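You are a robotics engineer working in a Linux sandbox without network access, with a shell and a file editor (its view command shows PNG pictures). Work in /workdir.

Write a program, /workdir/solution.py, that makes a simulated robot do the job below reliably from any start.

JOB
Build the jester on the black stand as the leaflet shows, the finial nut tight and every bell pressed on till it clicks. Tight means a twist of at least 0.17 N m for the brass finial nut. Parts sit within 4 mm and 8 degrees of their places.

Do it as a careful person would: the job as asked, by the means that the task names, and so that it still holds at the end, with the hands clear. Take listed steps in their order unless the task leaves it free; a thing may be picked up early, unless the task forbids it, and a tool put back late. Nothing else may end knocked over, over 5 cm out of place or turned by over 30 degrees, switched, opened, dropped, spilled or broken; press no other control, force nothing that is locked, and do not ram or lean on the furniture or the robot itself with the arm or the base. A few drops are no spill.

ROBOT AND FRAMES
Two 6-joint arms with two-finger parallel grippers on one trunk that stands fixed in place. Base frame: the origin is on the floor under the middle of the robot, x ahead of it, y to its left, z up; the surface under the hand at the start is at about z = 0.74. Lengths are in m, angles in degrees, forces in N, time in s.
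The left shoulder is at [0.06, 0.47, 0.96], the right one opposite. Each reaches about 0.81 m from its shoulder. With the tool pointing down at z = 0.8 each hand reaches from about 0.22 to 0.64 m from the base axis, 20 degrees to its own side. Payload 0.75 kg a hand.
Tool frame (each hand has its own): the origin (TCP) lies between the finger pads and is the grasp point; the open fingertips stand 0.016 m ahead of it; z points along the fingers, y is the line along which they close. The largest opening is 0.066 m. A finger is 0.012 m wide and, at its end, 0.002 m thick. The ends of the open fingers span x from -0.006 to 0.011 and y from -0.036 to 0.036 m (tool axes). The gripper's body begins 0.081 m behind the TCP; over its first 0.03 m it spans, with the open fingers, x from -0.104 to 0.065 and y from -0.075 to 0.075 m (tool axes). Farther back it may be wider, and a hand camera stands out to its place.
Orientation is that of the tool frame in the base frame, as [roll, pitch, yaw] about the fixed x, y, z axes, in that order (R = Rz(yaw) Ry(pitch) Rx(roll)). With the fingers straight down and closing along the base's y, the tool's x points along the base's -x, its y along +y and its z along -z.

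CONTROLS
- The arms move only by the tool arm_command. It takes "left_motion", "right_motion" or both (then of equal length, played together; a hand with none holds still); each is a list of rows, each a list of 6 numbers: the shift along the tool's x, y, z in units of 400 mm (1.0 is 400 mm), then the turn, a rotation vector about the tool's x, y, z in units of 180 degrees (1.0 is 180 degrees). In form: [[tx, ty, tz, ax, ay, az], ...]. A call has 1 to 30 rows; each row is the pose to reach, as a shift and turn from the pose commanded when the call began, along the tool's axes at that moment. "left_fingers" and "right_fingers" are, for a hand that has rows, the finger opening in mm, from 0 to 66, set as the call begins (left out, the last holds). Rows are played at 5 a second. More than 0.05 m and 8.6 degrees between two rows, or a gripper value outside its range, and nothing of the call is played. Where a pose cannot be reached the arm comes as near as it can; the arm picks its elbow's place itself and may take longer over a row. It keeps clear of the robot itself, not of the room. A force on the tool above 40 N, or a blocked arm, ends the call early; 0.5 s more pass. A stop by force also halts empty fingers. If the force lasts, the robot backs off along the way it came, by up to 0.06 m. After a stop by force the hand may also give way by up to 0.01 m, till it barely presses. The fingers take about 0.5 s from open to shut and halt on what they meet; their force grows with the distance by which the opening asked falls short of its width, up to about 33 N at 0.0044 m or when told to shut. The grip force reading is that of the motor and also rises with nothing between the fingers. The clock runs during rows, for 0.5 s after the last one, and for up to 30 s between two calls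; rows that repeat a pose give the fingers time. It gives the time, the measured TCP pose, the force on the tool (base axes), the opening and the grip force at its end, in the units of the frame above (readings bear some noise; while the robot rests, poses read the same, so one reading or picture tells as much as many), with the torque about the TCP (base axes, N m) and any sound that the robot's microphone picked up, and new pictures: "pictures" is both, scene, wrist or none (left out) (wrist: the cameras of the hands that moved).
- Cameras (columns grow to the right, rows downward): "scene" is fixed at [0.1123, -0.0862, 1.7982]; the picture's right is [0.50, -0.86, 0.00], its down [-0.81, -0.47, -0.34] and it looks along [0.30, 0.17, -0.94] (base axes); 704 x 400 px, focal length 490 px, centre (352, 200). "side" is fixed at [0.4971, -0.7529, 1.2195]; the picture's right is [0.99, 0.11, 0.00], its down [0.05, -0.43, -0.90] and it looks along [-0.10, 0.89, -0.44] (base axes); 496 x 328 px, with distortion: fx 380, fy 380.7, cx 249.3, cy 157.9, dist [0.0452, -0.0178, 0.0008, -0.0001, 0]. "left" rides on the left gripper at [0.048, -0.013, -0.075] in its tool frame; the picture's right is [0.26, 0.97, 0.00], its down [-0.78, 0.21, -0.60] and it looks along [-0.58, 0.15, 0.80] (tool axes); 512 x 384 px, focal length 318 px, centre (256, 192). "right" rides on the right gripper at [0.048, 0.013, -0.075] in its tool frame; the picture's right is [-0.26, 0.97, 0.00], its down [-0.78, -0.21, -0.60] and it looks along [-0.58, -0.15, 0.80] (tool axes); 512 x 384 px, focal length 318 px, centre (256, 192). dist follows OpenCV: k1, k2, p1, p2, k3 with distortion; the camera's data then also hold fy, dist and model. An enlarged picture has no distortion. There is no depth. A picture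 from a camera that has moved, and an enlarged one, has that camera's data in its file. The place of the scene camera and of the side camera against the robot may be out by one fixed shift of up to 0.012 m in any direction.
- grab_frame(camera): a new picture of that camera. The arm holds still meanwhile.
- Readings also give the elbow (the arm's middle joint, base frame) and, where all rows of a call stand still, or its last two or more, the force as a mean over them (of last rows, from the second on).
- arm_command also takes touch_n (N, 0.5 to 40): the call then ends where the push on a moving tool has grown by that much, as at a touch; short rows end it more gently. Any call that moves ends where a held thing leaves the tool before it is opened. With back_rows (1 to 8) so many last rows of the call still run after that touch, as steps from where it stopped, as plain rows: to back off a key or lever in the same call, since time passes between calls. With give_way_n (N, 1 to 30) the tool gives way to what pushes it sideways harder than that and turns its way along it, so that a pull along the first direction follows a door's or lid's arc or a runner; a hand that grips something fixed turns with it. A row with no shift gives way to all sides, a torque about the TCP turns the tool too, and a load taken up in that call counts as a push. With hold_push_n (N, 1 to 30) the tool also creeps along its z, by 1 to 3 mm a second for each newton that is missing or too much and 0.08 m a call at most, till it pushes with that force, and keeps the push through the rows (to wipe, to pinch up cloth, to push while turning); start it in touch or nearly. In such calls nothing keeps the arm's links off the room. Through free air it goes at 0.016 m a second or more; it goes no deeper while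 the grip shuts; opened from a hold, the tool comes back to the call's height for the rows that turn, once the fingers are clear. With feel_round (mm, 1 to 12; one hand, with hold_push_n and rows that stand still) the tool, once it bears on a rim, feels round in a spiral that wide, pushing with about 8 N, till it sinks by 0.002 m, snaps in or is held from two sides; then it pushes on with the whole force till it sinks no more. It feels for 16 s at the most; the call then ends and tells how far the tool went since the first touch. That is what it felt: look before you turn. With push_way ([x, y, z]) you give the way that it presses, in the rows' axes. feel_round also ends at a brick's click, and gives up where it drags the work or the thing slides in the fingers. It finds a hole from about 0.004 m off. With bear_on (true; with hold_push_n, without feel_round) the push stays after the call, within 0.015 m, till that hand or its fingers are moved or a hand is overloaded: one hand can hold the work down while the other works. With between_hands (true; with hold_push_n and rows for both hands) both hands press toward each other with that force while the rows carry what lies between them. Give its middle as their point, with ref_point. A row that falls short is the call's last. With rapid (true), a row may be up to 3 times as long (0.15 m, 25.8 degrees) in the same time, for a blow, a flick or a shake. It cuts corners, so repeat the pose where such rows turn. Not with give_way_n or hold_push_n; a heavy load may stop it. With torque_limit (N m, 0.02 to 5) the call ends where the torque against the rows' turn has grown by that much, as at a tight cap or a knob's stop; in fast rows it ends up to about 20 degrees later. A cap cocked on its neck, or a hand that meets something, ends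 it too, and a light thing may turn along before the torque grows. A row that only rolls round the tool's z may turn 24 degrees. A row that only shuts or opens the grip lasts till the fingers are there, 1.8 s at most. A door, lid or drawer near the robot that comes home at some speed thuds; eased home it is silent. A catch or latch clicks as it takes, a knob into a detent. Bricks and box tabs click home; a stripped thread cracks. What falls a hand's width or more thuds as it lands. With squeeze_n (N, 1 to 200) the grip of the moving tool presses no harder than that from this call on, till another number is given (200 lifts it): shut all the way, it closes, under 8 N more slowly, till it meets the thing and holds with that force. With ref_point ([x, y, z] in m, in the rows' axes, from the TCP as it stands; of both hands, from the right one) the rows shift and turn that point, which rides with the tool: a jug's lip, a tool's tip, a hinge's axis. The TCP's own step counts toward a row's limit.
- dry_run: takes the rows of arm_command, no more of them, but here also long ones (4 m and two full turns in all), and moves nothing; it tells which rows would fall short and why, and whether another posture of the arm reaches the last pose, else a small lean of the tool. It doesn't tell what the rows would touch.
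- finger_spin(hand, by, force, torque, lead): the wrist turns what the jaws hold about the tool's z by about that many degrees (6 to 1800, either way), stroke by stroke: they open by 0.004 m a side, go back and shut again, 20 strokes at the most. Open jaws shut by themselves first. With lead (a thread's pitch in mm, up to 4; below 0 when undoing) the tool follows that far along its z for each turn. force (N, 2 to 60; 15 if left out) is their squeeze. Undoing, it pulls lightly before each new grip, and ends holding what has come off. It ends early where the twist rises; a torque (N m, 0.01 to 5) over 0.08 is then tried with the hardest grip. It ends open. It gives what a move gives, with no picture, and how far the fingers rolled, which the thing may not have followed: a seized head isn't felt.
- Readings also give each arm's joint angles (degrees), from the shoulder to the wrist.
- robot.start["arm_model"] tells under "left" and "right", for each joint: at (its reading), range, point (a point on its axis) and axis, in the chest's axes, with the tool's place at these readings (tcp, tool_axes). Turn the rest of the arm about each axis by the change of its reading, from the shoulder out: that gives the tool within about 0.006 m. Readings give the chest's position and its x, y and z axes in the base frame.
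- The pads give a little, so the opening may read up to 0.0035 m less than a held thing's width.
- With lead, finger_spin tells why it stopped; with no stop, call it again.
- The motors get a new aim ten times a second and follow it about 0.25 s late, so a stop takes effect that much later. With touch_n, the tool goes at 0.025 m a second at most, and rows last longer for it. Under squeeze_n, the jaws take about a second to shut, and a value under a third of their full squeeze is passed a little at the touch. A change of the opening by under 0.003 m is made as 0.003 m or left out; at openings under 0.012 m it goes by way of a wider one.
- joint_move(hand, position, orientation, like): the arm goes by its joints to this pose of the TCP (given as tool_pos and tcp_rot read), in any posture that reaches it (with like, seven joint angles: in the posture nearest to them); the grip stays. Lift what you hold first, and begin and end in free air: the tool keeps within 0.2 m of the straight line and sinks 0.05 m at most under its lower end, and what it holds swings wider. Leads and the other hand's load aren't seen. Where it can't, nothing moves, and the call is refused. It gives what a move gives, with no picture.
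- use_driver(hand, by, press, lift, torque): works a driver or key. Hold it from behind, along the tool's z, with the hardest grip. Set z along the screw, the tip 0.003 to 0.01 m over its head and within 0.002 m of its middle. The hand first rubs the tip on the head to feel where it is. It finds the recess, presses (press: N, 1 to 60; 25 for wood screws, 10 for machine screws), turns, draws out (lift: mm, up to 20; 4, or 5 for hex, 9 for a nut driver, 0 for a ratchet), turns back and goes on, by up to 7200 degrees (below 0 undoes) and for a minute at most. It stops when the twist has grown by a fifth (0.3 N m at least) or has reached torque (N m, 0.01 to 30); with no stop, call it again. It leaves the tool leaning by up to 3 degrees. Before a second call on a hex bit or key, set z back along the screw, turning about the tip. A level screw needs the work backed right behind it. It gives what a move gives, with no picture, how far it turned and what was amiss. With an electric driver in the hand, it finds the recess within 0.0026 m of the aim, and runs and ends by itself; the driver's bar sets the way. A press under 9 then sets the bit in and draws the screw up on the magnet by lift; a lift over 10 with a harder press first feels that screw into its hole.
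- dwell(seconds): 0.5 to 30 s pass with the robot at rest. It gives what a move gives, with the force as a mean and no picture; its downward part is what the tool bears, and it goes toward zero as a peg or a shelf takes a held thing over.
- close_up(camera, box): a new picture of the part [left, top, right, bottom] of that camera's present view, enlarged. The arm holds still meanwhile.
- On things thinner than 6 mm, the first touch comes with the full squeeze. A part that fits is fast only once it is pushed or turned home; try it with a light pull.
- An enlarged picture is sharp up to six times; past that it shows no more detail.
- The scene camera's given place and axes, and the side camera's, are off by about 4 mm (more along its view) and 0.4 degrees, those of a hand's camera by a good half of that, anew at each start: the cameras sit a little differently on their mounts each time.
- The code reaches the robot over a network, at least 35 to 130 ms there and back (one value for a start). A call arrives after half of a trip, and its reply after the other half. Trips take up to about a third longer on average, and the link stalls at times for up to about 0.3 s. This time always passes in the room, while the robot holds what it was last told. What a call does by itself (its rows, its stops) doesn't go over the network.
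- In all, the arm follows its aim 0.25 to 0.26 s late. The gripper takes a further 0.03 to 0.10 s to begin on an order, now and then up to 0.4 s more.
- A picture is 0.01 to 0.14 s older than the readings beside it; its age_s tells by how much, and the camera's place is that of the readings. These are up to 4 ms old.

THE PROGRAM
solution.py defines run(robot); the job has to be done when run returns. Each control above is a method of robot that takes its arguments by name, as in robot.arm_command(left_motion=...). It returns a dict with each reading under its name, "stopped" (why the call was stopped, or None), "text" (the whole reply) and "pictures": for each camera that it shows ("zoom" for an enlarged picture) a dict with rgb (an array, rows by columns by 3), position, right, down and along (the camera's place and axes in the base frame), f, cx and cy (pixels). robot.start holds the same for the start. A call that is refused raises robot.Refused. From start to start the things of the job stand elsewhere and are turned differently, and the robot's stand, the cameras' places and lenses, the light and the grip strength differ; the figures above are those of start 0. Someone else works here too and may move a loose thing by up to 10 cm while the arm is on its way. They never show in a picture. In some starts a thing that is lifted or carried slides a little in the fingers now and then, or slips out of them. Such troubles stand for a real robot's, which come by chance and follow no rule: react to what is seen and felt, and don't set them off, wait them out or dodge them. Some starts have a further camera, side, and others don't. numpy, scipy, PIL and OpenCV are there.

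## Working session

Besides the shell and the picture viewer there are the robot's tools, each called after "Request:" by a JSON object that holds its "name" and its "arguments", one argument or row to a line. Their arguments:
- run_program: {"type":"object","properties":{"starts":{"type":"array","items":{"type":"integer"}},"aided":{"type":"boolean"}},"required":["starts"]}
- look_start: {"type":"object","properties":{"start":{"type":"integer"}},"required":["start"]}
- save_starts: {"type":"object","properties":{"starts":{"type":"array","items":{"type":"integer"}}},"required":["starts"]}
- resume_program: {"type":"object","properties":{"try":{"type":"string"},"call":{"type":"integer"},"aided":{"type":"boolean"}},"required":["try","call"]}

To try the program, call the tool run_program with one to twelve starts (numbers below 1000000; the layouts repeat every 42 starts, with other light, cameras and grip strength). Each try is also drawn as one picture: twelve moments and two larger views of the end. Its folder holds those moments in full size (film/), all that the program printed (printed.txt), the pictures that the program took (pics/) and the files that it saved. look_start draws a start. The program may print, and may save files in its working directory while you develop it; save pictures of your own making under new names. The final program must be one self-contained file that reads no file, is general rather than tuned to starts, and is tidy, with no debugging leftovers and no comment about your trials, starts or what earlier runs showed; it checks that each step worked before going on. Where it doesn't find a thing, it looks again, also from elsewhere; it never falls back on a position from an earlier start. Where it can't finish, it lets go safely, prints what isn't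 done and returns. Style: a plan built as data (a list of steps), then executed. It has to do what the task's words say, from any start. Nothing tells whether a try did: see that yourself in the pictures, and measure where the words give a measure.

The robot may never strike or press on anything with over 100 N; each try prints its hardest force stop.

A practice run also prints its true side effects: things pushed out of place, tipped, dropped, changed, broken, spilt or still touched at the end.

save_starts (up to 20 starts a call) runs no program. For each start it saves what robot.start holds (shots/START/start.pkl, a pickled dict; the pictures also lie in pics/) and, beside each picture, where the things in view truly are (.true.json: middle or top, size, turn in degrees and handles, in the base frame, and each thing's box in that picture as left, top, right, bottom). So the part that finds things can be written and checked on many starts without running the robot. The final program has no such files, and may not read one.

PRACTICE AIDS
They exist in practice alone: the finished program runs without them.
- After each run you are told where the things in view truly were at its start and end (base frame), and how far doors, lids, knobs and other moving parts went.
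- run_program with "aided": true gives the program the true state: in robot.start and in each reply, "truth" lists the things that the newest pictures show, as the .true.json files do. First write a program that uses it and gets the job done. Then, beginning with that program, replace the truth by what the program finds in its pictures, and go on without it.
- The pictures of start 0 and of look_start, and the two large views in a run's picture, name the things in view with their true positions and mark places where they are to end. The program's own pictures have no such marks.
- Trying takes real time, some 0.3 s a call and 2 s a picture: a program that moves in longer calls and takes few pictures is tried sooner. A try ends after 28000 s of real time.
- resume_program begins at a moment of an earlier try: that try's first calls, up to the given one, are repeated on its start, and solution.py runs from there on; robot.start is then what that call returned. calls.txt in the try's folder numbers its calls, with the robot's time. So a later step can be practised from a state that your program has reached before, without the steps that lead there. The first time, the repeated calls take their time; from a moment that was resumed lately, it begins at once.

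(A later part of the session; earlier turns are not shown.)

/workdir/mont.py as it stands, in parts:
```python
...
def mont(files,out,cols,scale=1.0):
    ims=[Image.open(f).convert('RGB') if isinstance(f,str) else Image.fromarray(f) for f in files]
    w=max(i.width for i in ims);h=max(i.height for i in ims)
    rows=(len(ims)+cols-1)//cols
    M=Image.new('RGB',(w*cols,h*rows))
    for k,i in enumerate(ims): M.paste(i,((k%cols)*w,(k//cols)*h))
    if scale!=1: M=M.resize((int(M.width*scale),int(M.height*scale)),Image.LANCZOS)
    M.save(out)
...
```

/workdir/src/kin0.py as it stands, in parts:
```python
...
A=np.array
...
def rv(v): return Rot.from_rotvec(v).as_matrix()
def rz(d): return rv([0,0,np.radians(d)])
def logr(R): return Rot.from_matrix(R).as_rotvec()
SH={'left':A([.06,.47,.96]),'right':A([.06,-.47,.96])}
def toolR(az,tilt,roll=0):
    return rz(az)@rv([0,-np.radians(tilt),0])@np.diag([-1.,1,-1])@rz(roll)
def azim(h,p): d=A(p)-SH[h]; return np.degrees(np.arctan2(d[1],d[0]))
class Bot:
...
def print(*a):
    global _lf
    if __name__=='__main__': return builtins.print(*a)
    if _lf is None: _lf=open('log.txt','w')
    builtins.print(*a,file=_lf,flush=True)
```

View /workdir/v/m1.png

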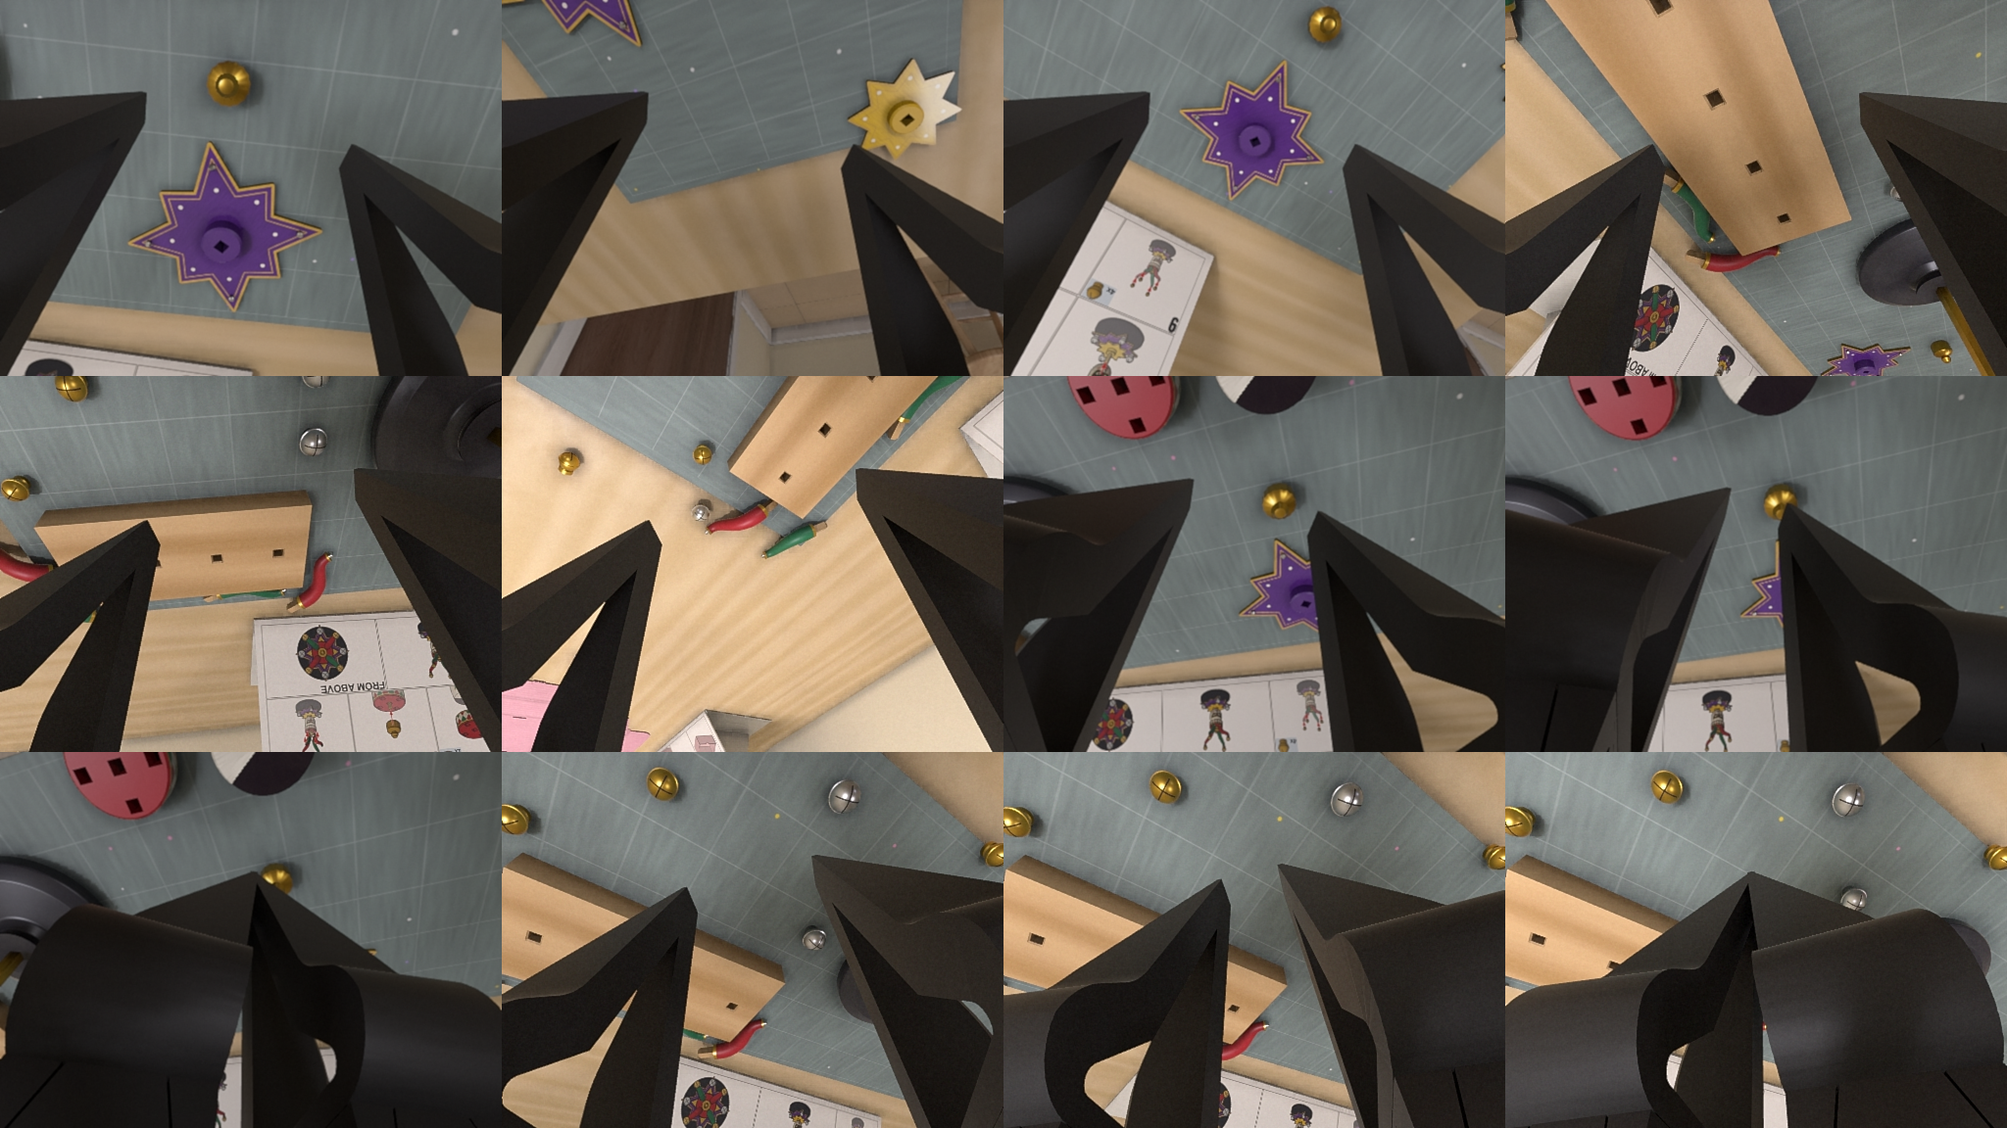

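```bash
cd /workdir; cat > t4.py <<'E'
exec(open('src/kin0.py').read())
import glob,sys
from scipy.ndimage import map_coordinates as mc
from scipy.optimize import least_squares
GX=[-.1505,-.1,-.05,0,.05,.1,.1505]; GY=[.3902]+list(np.arange(-7,8)*.05)+[-.3908]
P=[];Tn=[]
for x in GX:
    for y in np.arange(-.386,.39,.004): P.append([x,y,0]);Tn.append([0,1,0])
for y in GY:
    for x in np.arange(-.146,.15,.004): P.append([x,y,0]);Tn.append([1,0,0])
P=A(P);Tn=A(Tn,float)
def camR(pic):
    u,_,vt=np.linalg.svd(np.c_[pic['right'],pic['down'],pic['along']]); return u@vt
def pj(pic,R,t,X):
    d=(X-t)@R; return d[:,:2]/d[:,2:].clip(1e-3)*pic['f']+[pic['cx']-.5,pic['cy']-.5],d[:,2]
def gridfit(pic,X,Tg,R0,t0,wide):
    im=pic['rgb'].astype(np.float32); g=np.log(im.sum(2)+10)
    b=cv2.GaussianBlur(im,(0,0),1.5)
    m=(b[...,0]<1.1*b[...,2])&(b[...,1]>.85*b[...,2])&(b[...,1]>70)&(b[...,1]<175)&(b[...,1]>1.02*b[...,0])
    m=cv2.erode(m.astype(np.uint8),np.ones((9,9)))
    def ridge(s): return ((cv2.GaussianBlur(g,(0,0),s)-cv2.GaussianBlur(g,(0,0),2.5*s)).clip(-.03,.03))*m
    r1=ridge(.9); rb=cv2.GaussianBlur(r1.clip(0)**2,(0,0),2); rb-=rb[m>0].mean()*m if m.any() else 0
    cands=[]
    uv,z=pj(pic,R0,t0,X); ok=(z>.05)&(z<.5)&(np.abs(uv-[256,192])<[300,240]).all(1); X=X[ok];Tg=Tg[ok]
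    for a in np.arange(-wide,wide+.1,.6):
      for c in np.arange(-wide,wide+.1,.6):
        for e in np.arange(-wide,wide+.1,1.5):
            R=R0@rv(np.radians([a,c,e])); uv,z=pj(pic,R,t0,X)
            cands.append((mc(rb,uv.T[::-1],order=0).sum(),R))
    cands.sort(key=lambda c:-c[0]); best=None
    for _,R in cands[:3]:
        t=t0.copy()
        for rad in (8,8,6,5,4,3,2,2,2):
            uv,z=pj(pic,R,t,X); u2,_=pj(pic,R,t,X+Tg*1e-3); tt=u2-uv; L=np.linalg.norm(tt,axis=1,keepdims=True); tt/=L; n=np.c_[-tt[:,1],tt[:,0]]
            s=np.arange(-rad,rad+.1,.5)
            pr=sum(mc(r1,(uv[:,None]+n[:,None]*s[:,None]+(tt*L)[:,None]*k).transpose(2,0,1)[::-1],order=1) for k in (-1.6,-.8,0,.8,1.6))/5
            i=pr[:,1:-1].argmax(1)+1; k=np.arange(len(i)); a,b_,c=pr[k,i-1],pr[k,i],pr[k,i+1]
            ok=(b_>.008)&(b_>a)&(b_>c)&(mc(m,uv.T[::-1],order=0)>0); off=s[i]+.25*(a-c)/(a-2*b_+c-1e-12)
            if ok.sum()<30: break
            tg=(uv+n*off[:,None])[ok]
            f=lambda x:np.r_[((pj(pic,rv(x[:3])@R,t+x[3:],X[ok])[0]-tg)*n[ok]).sum(1),(t+x[3:]-t0)/.05]
            o=least_squares(f,np.zeros(6),loss='cauchy',f_scale=rad/5,max_nfev=8); R=rv(o.x[:3])@R;t=t+o.x[3:]
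        else:
            vis=(mc(m,uv.T[::-1],order=0)>0).sum(); inl=(np.abs(o.fun)<.6).sum()
            C=np.linalg.inv(o.jac.T@o.jac)*.3**2
            if best is None or inl>best[0]: best=(inl,vis,R,t,C)
    return best
if __name__=='__main__':
  for run,c,a in [('004_start3',(.452,.0945),-1.69),('004_start11',(.459,.075),-1.96)]:
    X=P@rz(a).T+[*c,.749];Tg=Tn@rz(a).T; out=[]
    for h in ('left','right'):
      for f in sorted(glob.glob(f'runs/{run}/cal_{h}*.pkl'))+sorted(glob.glob(f'runs/{run}/step_{h}*.pkl')):
        d=pickle.load(open(f,'rb')); pic=d['pic']; R0=camR(pic)
        b=gridfit(pic,X,Tg,R0,pic['position'],6)
        if b is None: continue
        if 'cal' in f and f[-5] in '05': print(f[-14:],b[0],b[1],((b[3]-pic['position'])*1e3).round(1),np.degrees(logr(b[2]@R0.T)).round(2),(np.sqrt(np.diag(b[4]))[3:]*1e3).round(2))
        out.append(dict(f=f,h=h,r=d['r'],R0=R0,t0=pic['position'],inl=b[0],vis=b[1],R=b[2],t=b[3],C=b[4]))
    pickle.dump(out,open(f'v/cal_{run}.pkl','wb'))
E
time python3 t4.py
```

```text
cal_left00.pkl 427 428 [-8.2 -9.5 -2.3] [-0.6  -1.43 -0.82] [0.07 0.09 0.05]
cal_left05.pkl 389 394 [-8.6 -9.6 -1.9] [-0.52 -1.59 -1.05] [0.14 0.12 0.08]
cal_left10.pkl 452 508 [ -5.  -11.3  -0.9] [-0.6  -1.37 -0.85] [0.11 0.09 0.08]
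cal_left15.pkl 215 212 [-9.4 -9.2 -2.1] [-0.04 -1.62 -1.09] [0.22 0.24 0.14]
cal_left20.pkl 641 678 [-5.9 -9.5 -1.5] [-0.42 -1.44 -0.82] [0.15 0.13 0.09]
cal_left25.pkl 446 580 [ -4.  -10.5  -0.7] [-0.59 -1.39 -0.9 ] [0.13 0.12 0.13]
al_right00.pkl 484 546 [ -7.5 -13.8  -3.7] [ 4.3  -0.14 -0.68] [0.13 0.05 0.06]
al_right05.pkl 301 307 [-10.1 -11.8   2. ] [ 3.74  1.03 -0.99] [0.15 0.15 0.12]
al_right10.pkl 437 468 [ -7.2 -10.3  -1. ] [ 4.34  0.99 -0.67] [0.21 0.16 0.19]
al_right15.pkl 312 333 [ -7.4 -14.1  -1.1] [ 4.38  0.37 -0.33] [0.16 0.1  0.1 ]
al_right20.pkl 84 88 [ -8.2 -16.1  -0.8] [ 4.52 -0.25 -0.39] [0.43 0.41 0.21]
al_right25.pkl 140 166 [-11.7 -17.3   2.1] [ 4.24 -0.99 -0.26] [0.43 0.59 0.17]
cal_left00.pkl 401 400 [ 12.9 -11.4  -0.7] [ 3.07  1.52 -2.56] [0.1  0.1  0.06]
cal_left05.pkl 394 396 [ 13.1 -11.2  -1.3] [ 3.29  1.38 -2.27] [0.13 0.14 0.08]
cal_left10.pkl 468 536 [ 14.8 -11.1  -0.6] [ 3.36  1.25 -2.86] [0.1  0.07 0.07]
cal_left15.pkl 177 174 [ 12.  -13.   -1.8] [ 2.52  2.04 -2.34] [0.29 0.29 0.16]
cal_left20.pkl 561 612 [ 14.5 -10.7  -1. ] [ 3.42  1.51 -2.25] [0.16 0.14 0.11]
cal_left25.pkl 219 685 [11.5  8.4 -5.1] [ 4.4  -0.15 -2.38] [0.16 0.19 0.26]
al_right00.pkl 257 280 [ -0.6 -12.4   1.2] [ 1.64 -1.   -6.35] [0.25 0.11 0.08]
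al_right05.pkl 320 322 [ 1.3 -4.3  3.1] [ 3.18  0.06 -6.2 ] [0.15 0.13 0.12]
al_right10.pkl 451 498 [ -0.3 -10.5   1.6] [ 1.95  0.58 -6.33] [0.21 0.18 0.19]
al_right15.pkl 286 292 [ 0.3 -9.9  1.4] [ 1.89 -0.39 -6.17] [0.18 0.12 0.11]
al_right20.pkl 93 93 [ 0.9 -9.   2. ] [ 1.87 -0.61 -6.26] [0.5  0.48 0.29]
al_right25.pkl 184 216 [ 4.9 -8.3  3.3] [ 0.23 -0.76 -6.1 ] [0.28 0.37 0.1 ]
real	1m57.819s
user	1m57.561s
sys	0m0.347s
```

```bash
cd /workdir; cat > t5.py <<'E'
exec(open('src/kin0.py').read())
from scipy.optimize import least_squares
np.set_printoptions(linewidth=200,suppress=True,precision=2)
def rx(a): return rv([a,0,0])
def ry(a): return rv([0,a,0])
CT=A([[0,0,1.],[0,1,0],[-1,0,0]])
def fk(h,q,full=False):
    R1=rv([0,0,q[0]]); R2=R1@ry(q[1]); e=SH[h]+R2@[.05955,0,.3]; R3=R2@ry(q[2]-np.pi/2); w=e+R3[:,0]*.3
    R4=R3@rx(q[3]); R5=R4@ry(q[4]); R6=R5@rx(q[5]); p=w+R5[:,0]*.1997
    if full: return p,R6@CT,A([[0,0,1],R1[:,1],R1[:,1],R3[:,0],R4[:,1],R5[:,0]]),A([SH[h],SH[h],e,w,w,w])
    return p,R6@CT
def jac(h,q):
    p,R,ax,pt=fk(h,q,True); return np.r_[np.cross(ax,p-pt).T,ax.T]
def getq(h,r):
    j=np.radians(r[h+'_joint angles']); s=-1 if h=='left' else 1
    q=A([s*j[0],j[1],j[3],s*j[4],j[5],s*j[6]]); q0=q.copy()
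    P=A(r[h+'_tool_pos']);R=Rot.from_euler('xyz',r[h+'_tcp_rot'],degrees=True).as_matrix()
    return q,P,R
def grav(h,q):
    p,R,ax,pt=fk(h,q,True); tau=np.zeros(6)
    for m,c,n in ((.8,(pt[1]+2*pt[2])/3,2),(.75,(pt[2]+pt[3])/2,3),(.75,pt[3]+R@[-.015,0,.08],6)):
        tau[:n]+=(np.cross(c-pt[:n],[0,0,-9.8*m])*ax[:n]).sum(1)
    return tau
if __name__=='__main__':
 for run in ['004_start3','004_start11']:
  D=pickle.load(open(f'v/cal_{run}.pkl','rb'))
  for h in ('left','right'):
    E=[d for d in D if d['h']==h and d['inl']>.7*d['vis'] and d['inl']>150]
    Ms=[];ms=[];er=[]
    for d in E:
        q,P,R=getq(h,d['r']); Ms.append(R.T@d['R0']); ms.append(R.T@(d['t0']-P)); er.append(fk(h,q)[0]-P)
    M=Rot.from_matrix(Ms).mean().as_matrix(); m=np.mean(ms,0); print(run,h,len(E),'mount',m*1e3,np.std(ms,0)*1e3,logr(M).round(5).tolist(),'fk err',np.mean(er,0)*1e3,np.std(er,0)*1e3)
    for d in E:
        q,P,R=getq(h,d['r']); R=d['R0']@M.T; P=d['t0']-R@m
        for i in range(3):
            p,Rr=fk(h,q); q=q+np.linalg.solve(jac(h,q),np.r_[P-p,logr(R@Rr.T)])
        d['q']=q; d['g']=grav(h,q); d['tau']=jac(h,q).T@np.r_[d['r'][h+'_force'],d['r'][h+'_torque']]
    def model(x,d):
        q=d['q']+x[:6]+x[6:12]*d['g']+x[24:30]*np.tanh(d['tau']/A([.3,.5,.3,.1,.1,.03])); p,R=fk(h,q); B=rv(x[15:18])
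        return B@(p+R@(m+x[18:21])-SH[h])+SH[h]+x[12:15],B@R@rv(x[21:24])@M
    def res(x,sg):
        o=[]
        for d in E:
            t,R=model(x,d); o+=[(d['t']-t)/.0005,logr(d['R']@R.T)/.002]
        return np.concatenate(o+[x/sg])
    for name,a,b in (('off',1e-6,1e-6),('grav',.03,1e-6),('grav+back',.03,.01)):
        sg=np.r_[[.05]*6,[a]*6,[.02]*3,[.02]*3,[.003]*3,[.005]*3,[b]*6]
        o=least_squares(res,np.zeros(30),args=(sg,),x_scale=sg); r=o.fun[:-30].reshape(-1,6)
        print(name,'rms mm',r[:,:3].std(0)*.5,'deg',np.degrees(r[:,3:].std(0)*.002))
        if a>1e-3: print('   off',np.degrees(o.x[:6]),'comp',np.degrees(o.x[6:12]),'base',o.x[12:15]*1e3,np.degrees(o.x[15:18]),'cam',o.x[18:21]*1e3,np.degrees(o.x[21:24]),'back',np.degrees(o.x[24:]))
        if name=='grav': xg=o.x
    if run=='004_start3' and h=='left':
      for d in E[15:]:
        t,R=model(xg,d); w=logr(d['R']@R.T); p,_=fk(h,d['q']); dp=d['t']-t+np.cross(w,p-d['t0'])
        print(d['f'][-12:-4],np.degrees(d['q']),'dq',np.degrees(np.linalg.solve(jac(h,d['q']),np.r_[dp,w])),'dp',dp*1e3)
E
time python3 t5.py
```

```text
004_start3 left 60 mount [ 47.34 -13.87 -75.44] [0.38 0.24 0.25] [-0.54416, -0.41843, 1.26437] fk err [-0.06  0.04  0.11] [0.2  0.23 0.24]
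off rms mm [0.31 0.19 0.21] deg [0.03 0.05 0.03]
grav rms mm [0.3  0.19 0.2 ] deg [0.03 0.05 0.02]
   off [-0.24 -0.38 -0.73  0.29 -1.21  0.61] comp [-0.   -0.02  0.1  -0.23 -0.01  0.05] base [-11.27 -10.05  -0.84] [ 0.06  0.65 -0.04] cam [0.63 2.51 0.54] [ 0.14 -0.02 -0.01] back [-0.  0.  0.  0. -0.  0.]
grav+back rms mm [0.29 0.19 0.19] deg [0.03 0.05 0.02]
   off [-0.24 -0.42 -0.65  0.3  -1.19  0.61] comp [-0.   -0.01  0.07 -0.23 -0.03  0.02] base [-11.2  -10.15  -1.1 ] [ 0.05  0.66 -0.04] cam [0.62 2.51 0.46] [ 0.14 -0.02 -0.01] back [-0.   -0.01  0.02  0.   -0.02  0.  ]
l_left15 [ -4.11  22.14  94.97   1.82  60.67 -31.46] dq [ 0.03 -0.05  0.2  -0.12 -0.22  0.12] dp [-0.34 -0.1  -0.55]
l_left16 [ -5.13 -23.47 133.96  -0.47  50.95 -13.88] dq [-0.06  0.06 -0.07  0.04 -0.05 -0.13] dp [ 0.5  -0.22  0.18]
l_left17 [-5.09 18.45 95.79  0.2  69.55 32.05] dq [-0.03 -0.1   0.19 -0.01 -0.21 -0.06] dp [-0.26 -0.21 -0.2 ]
l_left18 [-13.27  -6.35 123.1   -3.27  72.19 -49.94] dq [-0.11  0.15 -0.13  0.08  0.04 -0.14] dp [ 0.47 -0.38 -0.1 ]
l_left19 [-12.46  19.73  80.02  -8.04  90.76 -62.81] dq [-0.06 -0.05  0.14  0.06 -0.1  -0.07] dp [-0.33 -0.2  -0.35]
l_left20 [-19.52  -4.02 112.38  -5.66  64.74  18.01] dq [-0.03  0.   -0.01  0.03 -0.03 -0.07] dp [ 0.13 -0.14  0.05]
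l_left21 [-21.51  31.99  76.12  -1.6   79.71  -5.45] dq [-0.01 -0.04  0.06 -0.   -0.04  0.01] dp [-0.16 -0.05  0.05]
l_left22 [-13.08  25.57  87.51  -3.94  74.25 -27.64] dq [-0.04  0.06 -0.08  0.04  0.03 -0.01] dp [ 0.21 -0.21 -0.08]
l_left23 [-16.66  25.67  77.27  -2.24  78.73 -61.74] dq [ 0.01  0.12 -0.16 -0.04  0.1   0.05] dp [ 0.32 -0.19 -0.19]
l_left24 [ -5.04  -2.3  134.07  -7.41  29.95  37.13] dq [-0.08 -0.01  0.03  0.03 -0.01 -0.11] dp [-0.18 -0.4  -0.05]
l_left25 [-26.09  -8.72 138.5   -9.9   39.45  51.12] dq [ 0.15 -0.06  0.07 -0.1  -0.03  0.23] dp [0.03 0.57 0.01]
l_left26 [-25.31  37.2   52.14   3.14 103.27   9.67] dq [-0.03 -0.35  0.66  0.01 -0.44 -0.01] dp [-0.76  0.14 -0.28]
l_left27 [ -4.46   2.64 108.49  -0.16  69.46  48.38] dq [-0.05  0.05 -0.04 -0.   -0.02 -0.02] dp [ 0.26 -0.31 -0.11]
l_left28 [-14.04  17.48  94.6   -2.01  62.82   5.39] dq [ 0.02 -0.05  0.07 -0.05 -0.05  0.08] dp [-0.16  0.09  0.02]
l_left29 [ -9.51  17.65  90.99   3.3   69.52 -39.09] dq [ 0.01 -0.17  0.25 -0.02 -0.24  0.03] dp [-0.4   0.03  0.07]
p_left00 [-29.67   6.43 116.19   0.17  57.31   0.2 ] dq [ 0.01  0.   -0.04 -0.01  0.07  0.01] dp [0.02 0.04 0.17]
p_left01 [-29.69   6.42 116.17   0.16  57.33   0.3 ] dq [ 0.02  0.01 -0.02 -0.    0.05  0.01] dp [0.04 0.13 0.07]
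p_left02 [-29.5    6.4  116.14   0.16  57.39   0.58] dq [-0.01  0.03 -0.05 -0.    0.08 -0.01] dp [-0.01 -0.08  0.05]
p_left03 [-29.37   6.39 115.71   0.15  57.63   0.72] dq [ 0.03  0.04 -0.05  0.    0.04  0.03] dp [ 0.19  0.09 -0.01]
p_left04 [-29.28   6.42 115.13   0.15  57.83   0.84] dq [ 0.05  0.01  0.   -0.01  0.01  0.03] dp [ 0.09  0.27 -0.08]
p_left05 [-29.24   6.42 115.13   0.15  57.83   0.86] dq [ 0.05  0.01  0.01 -0.01 -0.01  0.04] dp [ 0.1   0.28 -0.11]
p_left06 [-29.23   6.42 115.15   0.15  57.81   0.87] dq [ 0.03  0.01 -0.01 -0.01  0.02  0.02] dp [0.08 0.16 0.02]
p_left07 [-29.3    6.42 115.45   0.14  57.8    0.8 ] dq [ 0.01  0.01 -0.02  0.    0.03 -0.  ] dp [0.01 0.04 0.03]
p_left08 [-29.44   6.41 115.71   0.14  57.71   0.66] dq [-0.04  0.01 -0.06  0.    0.08 -0.05] dp [-0.   -0.25  0.22]
p_left09 [-29.76   6.4  116.17   0.16  57.54   0.33] dq [ 0.02  0.03 -0.1  -0.    0.11  0.02] dp [ 0.24 -0.04  0.3 ]
p_left10 [-29.72   6.08 116.58   0.14  57.18   0.44] dq [ 0.03  0.01 -0.03 -0.    0.04  0.04] dp [0.1  0.12 0.08]
p_left11 [-29.53   5.86 116.85   0.12  57.1    0.63] dq [ 0.06  0.   -0.05  0.01  0.08  0.05] dp [0.21 0.33 0.2 ]
p_left12 [-29.12   5.72 117.15   0.1   56.93   1.07] dq [ 0.01  0.04 -0.09 -0.    0.11  0.02] dp [ 0.16 -0.02  0.17]
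p_left13 [-28.9    5.48 117.34   0.1   56.97   1.33] dq [ 0.01  0.06 -0.05 -0.02  0.04  0.02] dp [ 0.12 -0.04 -0.1 ]
p_left14 [-28.51   5.42 117.49   0.08  56.9    1.75] dq [ 0.01 -0.01 -0.05 -0.    0.1   0.01] dp [0.03 0.05 0.3 ]
p_left15 [-28.53   5.41 117.55   0.08  56.87   1.72] dq [ 0.01 -0.   -0.02 -0.01  0.06  0.01] dp [-0.05  0.04  0.13]
p_left16 [-28.75   5.43 117.55   0.07  56.85   1.49] dq [ 0.01 -0.02 -0.02  0.02  0.08  0.  ] dp [-0.06  0.15  0.22]
p_left17 [-29.13   5.39 117.59   0.08  56.87   1.04] dq [ 0.03  0.02 -0.06 -0.01  0.07  0.04] dp [0.17 0.08 0.15]
p_left18 [-29.35   5.37 117.61   0.07  56.86   0.83] dq [ 0.01  0.03 -0.07  0.01  0.07 -0.01] dp [0.18 0.   0.12]
p_left19 [-29.64   5.36 117.29   0.09  56.92   0.52] dq [ 0.02  0.03 -0.04 -0.    0.01  0.03] dp [ 0.19 -0.   -0.02]
p_left20 [-29.69   5.39 117.05   0.09  57.51   0.46] dq [ 0.04  0.02 -0.05 -0.01  0.06  0.06] dp [0.18 0.12 0.13]
p_left21 [-29.74   5.42 116.7    0.08  58.2    0.44] dq [ 0.05 -0.03 -0.01 -0.    0.07  0.04] dp [-0.    0.31  0.19]
p_left22 [-29.73   4.97 116.34   0.1   59.     0.44] dq [ 0.03 -0.01  0.02 -0.01  0.01  0.03] dp [-0.03  0.17 -0.01]
p_left23 [-29.72   4.55 115.95   0.08  59.87   0.47] dq [ 0.    0.02 -0.08  0.01  0.1  -0.02] dp [ 0.16 -0.03  0.27]
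p_left24 [-29.72   4.18 115.52   0.07  60.59   0.48] dq [ 0.01  0.03 -0.01  0.01  0.02  0.01] dp [ 0.01  0.13 -0.16]
p_left25 [-29.71   4.13 115.57   0.1   60.3    0.47] dq [-0.01  0.   -0.05 -0.01  0.06 -0.01] dp [ 0.03 -0.11  0.2 ]
p_left26 [-29.73   4.13 115.57   0.09  59.57   0.46] dq [ 0.02 -0.01 -0.04 -0.01  0.05  0.01] dp [0.13 0.02 0.22]
p_left27 [-29.72   4.09 115.76   0.1   58.8    0.45] dq [ 0.    0.04 -0.07 -0.02  0.05  0.01] dp [ 0.14 -0.15  0.06]
p_left28 [-29.72   4.06 116.24   0.09  57.95   0.46] dq [-0.    0.06 -0.03 -0.   -0.01 -0.01] dp [ 0.14 -0.09 -0.23]
p_left29 [-29.73   4.31 116.61   0.11  57.1    0.42] dq [ 0.01  0.01 -0.04 -0.02  0.04  0.04] dp [ 0.07 -0.02  0.07]
004_start3 right 51 mount [ 48.1   14.54 -75.8 ] [0.36 0.21 0.25] [-0.4491, -0.58267, 1.75937] fk err [ 0.01 -0.05  0.13] [0.2  0.22 0.28]
off rms mm [0.31 0.18 0.17] deg [0.04 0.06 0.03]
grav rms mm [0.31 0.18 0.17] deg [0.03 0.06 0.03]
   off [-0.94 -0.72 -0.3   2.89 -2.08 -1.22] comp [ 0.   -0.   -0.    0.11  0.24  0.03] base [-16.07 -13.18   1.14] [-0.13  0.79 -0.15] cam [-0.07 -2.66  3.  ] [-0.18 -0.31  0.01] back [ 0.  0.  0. -0.  0. -0.]
grav+back rms mm [0.3  0.17 0.15] deg [0.03 0.06 0.03]
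   off [-0.95 -0.76 -0.25  2.89 -2.06 -1.23] comp [-0.    0.   -0.01  0.14  0.29  0.  ] base [-16.05 -12.98   0.82] [-0.13  0.79 -0.15] cam [-0.08 -2.68  2.89] [-0.19 -0.32  0.01] back [ 0.   -0.02  0.03 -0.01 -0.02 -0.01]
004_start11 left 57 mount [ 47.34 -13.89 -75.38] [0.44 0.38 0.26] [-0.54382, -0.41925, 1.26562] fk err [-0.09 -0.03 -0.02] [0.19 0.21 0.22]
off rms mm [0.24 0.18 0.24] deg [0.04 0.05 0.03]
grav rms mm [0.25 0.18 0.24] deg [0.04 0.05 0.03]
   off [-0.96  0.49 -0.05  2.49  2.33  0.18] comp [ 0.   -0.01  0.01  0.03  0.06  0.22] base [ 18.57 -12.42  -0.51] [ 0.3  -0.54 -0.15] cam [-0.43  0.57  1.58] [ 0.16  0.16 -0.  ] back [0. 0. 0. 0. 0. 0.]
grav+back rms mm [0.24 0.18 0.24] deg [0.04 0.05 0.03]
   off [-0.96  0.5  -0.04  2.49  2.33  0.18] comp [ 0.   -0.01  0.    0.01  0.05  0.24] base [ 18.54 -12.43  -0.52] [ 0.3  -0.52 -0.15] cam [-0.44  0.57  1.53] [ 0.16  0.16 -0.  ] back [ 0.01  0.    0.    0.01 -0.    0.  ]
004_start11 right 58 mount [ 48.03  14.59 -75.86] [0.38 0.28 0.24] [-0.44823, -0.58353, 1.76025] fk err [-0.07  0.07  0.03] [0.25 0.26 0.34]
off rms mm [0.37 0.27 0.21] deg [0.05 0.07 0.02]
grav rms mm [0.37 0.27 0.2 ] deg [0.04 0.07 0.02]
   off [-0.61 -0.21 -0.5   1.19 -1.31  5.26] comp [-0.    0.01 -0.01 -0.1   0.34 -0.3 ] base [ -1.53 -11.05   0.12] [-0.38  0.13 -0.1 ] cam [ 3.34 -1.11 -1.89] [ 0.04 -0.03  0.07] back [-0.  0.  0.  0.  0. -0.]
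grav+back rms mm [0.36 0.27 0.19] deg [0.04 0.07 0.02]
   off [-0.61 -0.21 -0.48  1.19 -1.31  5.26] comp [-0.    0.01 -0.01 -0.09  0.35 -0.31] base [ -1.51 -11.    -0.  ] [-0.39  0.13 -0.1 ] cam [ 3.34 -1.12 -1.97] [ 0.04 -0.03  0.07] back [-0.   -0.    0.02  0.   -0.01 -0.  ]
real	0m10.712s
user	0m16.575s
sys	0m0.048s
```

```bash
cd /workdir; cat >> src/kin0.py <<'E'
def rx(a): c,s=np.cos(a),np.sin(a); return A([[1,0,0],[0,c,-s],[0,s,c]])
def ry(a): c,s=np.cos(a),np.sin(a); return A([[c,0,s],[0,1,0],[-s,0,c]])
CT=A([[0,0,1.],[0,1,0],[-1,0,0]])
def fk(h,q,full=False):
    R1=rv([0,0,q[0]]); R2=R1@ry(q[1]); e=SH[h]+R2@[.05955,0,.3]; R3=R2@ry(q[2]-np.pi/2); w=e+R3[:,0]*.3
    R4=R3@rx(q[3]); R5=R4@ry(q[4]); R6=R5@rx(q[5]); p=w+R5[:,0]*.1997
    if full: return p,R6@CT,A([[0,0,1],R1[:,1],R1[:,1],R3[:,0],R4[:,1],R5[:,0]]),A([SH[h],SH[h],e,w,w,w])
    return p,R6@CT
def jac(h,q):
    p,R,ax,pt=fk(h,q,True); return np.r_[np.cross(ax,p-pt).T,ax.T]
def nik(h,q,P,R):
    for i in range(6):
        p,Rr=fk(h,q); q=q+np.linalg.solve(jac(h,q),np.r_[P-p,logr(R@Rr.T)])
    return q
def getq(h,r):
    j=np.radians(r[h+'_joint angles']); s=-1 if h=='left' else 1
    q=A([s*j[0],j[1],j[3],s*j[4],j[5],s*j[6]])
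    P=A(r[h+'_tool_pos']);R=Rot.from_euler('xyz',r[h+'_tcp_rot'],degrees=True).as_matrix()
    return nik(h,q,P,R)
E
cat > exp/e3.py <<'E'
def run(robot):
    b=Bot(robot); rng=np.random.default_rng(0); L=[]
    def rec(tag): L.append(dict(tag=tag,h=h,qc=qc.copy(),r={k:v for k,v in b.r.items() if k!='pictures'}))
    def play(qs,tag,**kw):
        nonlocal qc
        p0,R0=fk(h,qc); rows=[]
        for q in qs:
            p,R=fk(h,q); rows.append([float(x) for x in np.r_[R0.T@(p-p0)/.4,logr(R0.T@R)/np.pi]])
        b.r=robot.arm_command(**{h+'_motion':rows},**kw); qc=qs[-1].copy(); rec(tag)
    for h,p,tilt in (('left',[.42,.3,.95],0),('left',[.5,.1,1.0],35),('right',[.36,-.3,.85],0)):
        R=toolR(azim(h,p),tilt)
        b.r=robot.joint_move(hand=h,position=p,orientation=Rot.from_matrix(R).as_euler('xyz',degrees=True).tolist())
        print(b.r['text'])
        qc=nik(h,getq(h,b.r),A(p),R); q0=qc.copy(); rec('jm')
        for i in range(4): b.r=robot.dwell(seconds=1); rec('dwell')
        for sg,n in ((1,12),(-1,24),(1,12)):
            for i in range(n): play([qc+np.radians(.12)*sg],'ramp')
        for i in range(25):
            q=q0+np.radians(rng.uniform(-2,2,6)); n=[2,4,8][i%3]
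            play([qc+(q-qc)*k/n for k in range(1,n+1)],'rand%d'%n)
            b.r=robot.dwell(seconds=.5); rec('dwell')
            if i%5==0: b.r=robot.dwell(seconds=3); rec('dwell3')
    print(b.r['text'])
    print(robot.grab_frame(camera='left').keys())
    pickle.dump(L,open('L.pkl','wb'))
E
cat src/kin0.py exp/e3.py > solution.py
```

```text
(no output)
```

Request:
{"name": "run_program", "arguments": {
  "starts": [3,0],
  "aided": true
}}

```text
start 3: the program ran to its end; ended at 381 s after 325 calls; force stops 0; side effects: none; picture: runs/005_start3/film.png
truly, at the start (base frame, m): black jester stand middle [0.419, 0.081, 0.827], turned -22.0 degrees; purple ruff middle [0.537, 0.295, 0.757], turned -126.0 degrees; yellow frill middle [0.35, 0.488, 0.755], turned -148.0 degrees; masked jester head middle [0.328, 0.31, 0.777], turned -19.0 degrees; harlequin crown middle [0.322, 0.225, 0.76], turned 176.0 degrees; red horn middle [0.513, -0.301, 0.752], turned -119.0 degrees; green horn middle [0.59, -0.295, 0.752], turned -52.0 degrees; red horn middle [0.586, -0.026, 0.756], turned -145.0 degrees; green horn middle [0.589, -0.097, 0.756], turned 23.0 degrees; brass finial nut middle [0.426, 0.295, 0.762], turned 96.0 degrees; silver bell middle [0.378, -0.035, 0.76], turned -79.0 degrees; gold bell middle [0.438, -0.259, 0.759], turned 37.0 degrees; silver bell middle [0.424, -0.034, 0.76], turned -8.0 degrees; gold bell middle [0.34, -0.336, 0.748], turned 0.0 degrees; silver bell middle [0.324, -0.088, 0.76], turned 106.0 degrees; gold bell middle [0.297, 0.039, 0.759], turned -172.0 degrees
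truly, at the end (base frame, m): black jester stand middle [0.419, 0.081, 0.827], turned -22.0 degrees; purple ruff middle [0.537, 0.295, 0.757], turned -126.0 degrees; yellow frill middle [0.35, 0.488, 0.755], turned -148.0 degrees; masked jester head middle [0.328, 0.31, 0.777], turned -19.0 degrees; harlequin crown middle [0.322, 0.225, 0.76], turned 176.0 degrees; red horn middle [0.513, -0.301, 0.752], turned -119.0 degrees; green horn middle [0.59, -0.295, 0.752], turned -52.0 degrees; red horn middle [0.586, -0.026, 0.756], turned -145.0 degrees; green horn middle [0.589, -0.097, 0.756], turned 23.0 degrees; brass finial nut middle [0.426, 0.295, 0.762], turned 96.0 degrees; silver bell middle [0.378, -0.035, 0.76], turned -79.0 degrees; gold bell middle [0.438, -0.259, 0.759], turned 37.0 degrees; silver bell middle [0.424, -0.034, 0.76], turned -8.0 degrees; gold bell middle [0.34, -0.336, 0.748], turned 0.0 degrees; silver bell middle [0.324, -0.088, 0.76], turned 106.0 degrees; gold bell middle [0.297, 0.039, 0.759], turned -172.0 degrees

start 0: the program ran to its end; ended at 404 s after 325 calls; force stops 0; side effects: none; picture: runs/005_start0/film.png
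truly, at the start (base frame, m): black jester stand middle [0.47, 0.14, 0.827], turned -45.0 degrees; purple ruff middle [0.542, 0.363, 0.757], turned -160.0 degrees; yellow frill middle [0.427, 0.505, 0.755], turned -90.0 degrees; masked jester head middle [0.375, 0.409, 0.777], turned 92.0 degrees; harlequin crown middle [0.38, 0.275, 0.76], turned -70.0 degrees; red horn middle [0.549, -0.268, 0.748], turned 179.0 degrees; green horn middle [0.539, -0.138, 0.796], turned 0.0 degrees; red horn middle [0.601, -0.224, 0.756], turned 68.0 degrees; green horn middle [0.627, -0.192, 0.754], turned -122.0 degrees; brass finial nut middle [0.328, 0.519, 0.762], turned 119.0 degrees; silver bell middle [0.34, 0.16, 0.76], turned -56.0 degrees; gold bell middle [0.34, -0.013, 0.759], turned 38.0 degrees; silver bell middle [0.303, 0.113, 0.76], turned 35.0 degrees; gold bell middle [0.404, -0.241, 0.759], turned 13.0 degrees; silver bell middle [0.303, -0.203, 0.76], turned 14.0 degrees; gold bell middle [0.305, 0.212, 0.759], turned -162.0 degrees
truly, at the end (base frame, m): black jester stand middle [0.47, 0.14, 0.827], turned -45.0 degrees; purple ruff middle [0.542, 0.363, 0.757], turned -160.0 degrees; yellow frill middle [0.427, 0.505, 0.755], turned -90.0 degrees; masked jester head middle [0.375, 0.409, 0.777], turned 92.0 degrees; harlequin crown middle [0.38, 0.275, 0.76], turned -70.0 degrees; red horn middle [0.549, -0.268, 0.748], turned 179.0 degrees; green horn middle [0.539, -0.138, 0.796], turned 0.0 degrees; red horn middle [0.601, -0.224, 0.756], turned 68.0 degrees; green horn middle [0.627, -0.192, 0.754], turned -122.0 degrees; brass finial nut middle [0.328, 0.519, 0.762], turned 119.0 degrees; silver bell middle [0.34, 0.16, 0.76], turned -56.0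 degrees; gold bell middle [0.34, -0.013, 0.759], turned 38.0 degrees; silver bell middle [0.303, 0.113, 0.76], turned 35.0 degrees; gold bell middle [0.404, -0.241, 0.759], turned 13.0 degrees; silver bell middle [0.303, -0.203, 0.76], turned 14.0 degrees; gold bell middle [0.305, 0.212, 0.759], turned -162.0 degrees
```

```bash
cd /workdir; python3 -c "import matplotlib" ; cat > plot.py <<'E'
import numpy as np,cv2
COL=[(220,0,0),(0,150,0),(0,0,230),(200,120,0),(160,0,160),(0,150,150),(0,0,0),(120,120,120)]
def panel(series,title='',w=330,h=250,line=False):
    im=np.full((h,w,3),255,np.uint8)
    X=np.concatenate([np.ravel(s[0]) for s in series]);Y=np.concatenate([np.ravel(s[1]) for s in series])
    x0,x1,y0,y1=X.min(),X.max()+1e-9,Y.min(),Y.max()+1e-9
    f=lambda x,y:(int(10+(x-x0)/(x1-x0)*(w-20)),int(h-15-(y-y0)/(y1-y0)*(h-35)))
    cv2.line(im,f(x0,0),f(x1,0),(200,200,200)) if y0<0<y1 else 0
    for k,(x,y) in enumerate(series):
        pts=[f(a,b) for a,b in zip(x,y)]
        for p in pts: cv2.circle(im,p,2,COL[k%8],-1)
        if line: cv2.polylines(im,[np.array(pts)],False,COL[k%8])
    cv2.putText(im,f'{title} x[{x0:.3g},{x1:.3g}] y[{y0:.3g},{y1:.3g}]',(2,12),0,.38,(0,0,0),1,cv2.LINE_AA); cv2.rectangle(im,(0,0),(w-1,h-1),(0,0,0))
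    return im
E
cat > t6.py <<'E'
exec(open('src/kin0.py').read())
from plot import panel; from mont import mont
np.set_printoptions(linewidth=200,suppress=True,precision=2)
ims=[]
for run in ('005_start3','005_start0'):
  L=pickle.load(open(f'runs/{run}/L.pkl','rb'))
  for d in L:
    h=d['h'];d['q']=getq(h,d['r']); d['tau']=jac(h,d['q']).T@np.r_[d['r'][h+'_force'],d['r'][h+'_torque']]
  n=len(L)//3
  S=[L[i*n:(i+1)*n] for i in range(3)]
  g=lambda s,k,t=None:A([d[k] for d in s if t is None or d['tag'].startswith(t)])
  for j in range(6): ims.append(panel([(np.degrees(g(s,'qc','ramp')[:,j]-s[0]['qc'][j]),np.degrees(g(s,'q','ramp')[:,j]-s[0]['qc'][j])) for s in S],'ramp%d'%j,line=True))
  for j in range(6): ims.append(panel([(np.degrees(g(s,'qc')[:,j]-g(s,'q')[:,j]),g(s,'tau')[:,j]) for s in S],'tau%d'%j))
  for j in range(6): ims.append(panel([(np.degrees([s[i]['q'][j]-s[i-1]['q'][j] for i in range(n) if s[i]['tag'][:4]=='rand']),np.degrees([s[i+1]['qc'][j]-s[i+1]['q'][j] for i in range(n) if s[i]['tag'][:4]=='rand'])) for s in S],'lag%d'%j))
  for t in ('dwell','dwell3'): print(t,np.std([(A(L[i]['r'][L[i]['h']+'_tool_pos'])-L[i-1]['r'][L[i]['h']+'_tool_pos'])*1e3 for i in range(len(L)) if L[i]['tag']==t],0))
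mont(ims,'v/m1.png',6)
E
python3 t6.py; tail -42 runs/005_start3/log.txt | cut -c1-400
```

```text
dwell [0.37 0.31 0.37]
dwell3 [0.   0.02 0.04]
dwell [0.34 0.31 0.43]
dwell3 [0.02 0.02 0.02]
chest axes: [[1.0, 0.0, 0.0], [0.0, 1.0, 0.0], [0.0, 0.0, 1.0]]
t: 254.8
left_tool_pos: [0.5024, 0.1012, 0.994]
left_tcp_rot: [177.4, 33.9, 137.1]
left_force: [-6.3, 5.8, -2.5]
left_torque: [-0.03, 0.03, 0.03]
left_gripper_width: 0.0659
left_gripper_force: 0.1
left_joint angles: [40.2, 22.4, 0.0, 78.1, -1.5, 45.6, -1.2]
left_elbow: [0.19, 0.361, 1.215]
right_tool_pos: [0.3596, -0.2981, 0.8505]
right_tcp_rot: [-179.9, -0.3, -150.6]
right_force: [0.8, 0.9, 2.5]
right_torque: [-0.05, 0.18, -0.01]
right_gripper_width: 0.0659
right_gripper_force: 0.0
right_joint angles: [29.8, 11.1, 0.0, 118.8, -0.1, 50.4, 0.5]
right_elbow: [0.1611, -0.4119, 1.243]
chest position: [0.0002, 0.0, 0.96]
chest axes: [[1.0, 0.0, 0.0], [0.0, 1.0, 0.0], [0.0, 0.0, 1.0]]
t: 380.7
left_tool_pos: [0.5025, 0.101, 0.9943]
left_tcp_rot: [177.4, 33.9, 137.1]
left_force: [-4.6, 4.0, -1.5]
left_mean force: [-5.5, 5.23, -1.54]
left_torque: [-0.09, 0.05, 0.04]
left_gripper_width: 0.0659
left_gripper_force: 0.1
left_joint angles: [40.2, 22.5, 0.0, 78.0, -1.5, 45.6, -1.2]
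left_elbow: [0.19, 0.361, 1.215]
right_tool_pos: [0.3574, -0.3021, 0.8385]
right_tcp_rot: [-179.9, -1.1, -149.3]
right_force: [-5.3, -4.0, 0.4]
right_mean force: [-6.39, -4.18, 0.64]
right_torque: [0.06, -0.17, 0.01]
right_gripper_width: 0.0659
right_gripper_force: 0.0
right_joint angles: [29.5, 12.6, 0.0, 119.7, -0.2, 49.0, -1.1]
right_elbow: [0.1671, -0.4091, 1.2399]
chest position: [0.0002, 0.0, 0.96]
chest axes: [[1.0, 0.0, 0.0], [0.0, 1.0, 0.0], [0.0, 0.0, 1.0]]
dict_keys(['stopped', 'text', 'taken', 'truth', 'pictures'])Traceback (most recent call last):
  File "<string>", line 1, in <module>
    import matplotlib
ModuleNotFoundError: No module named 'matplotlib'
```

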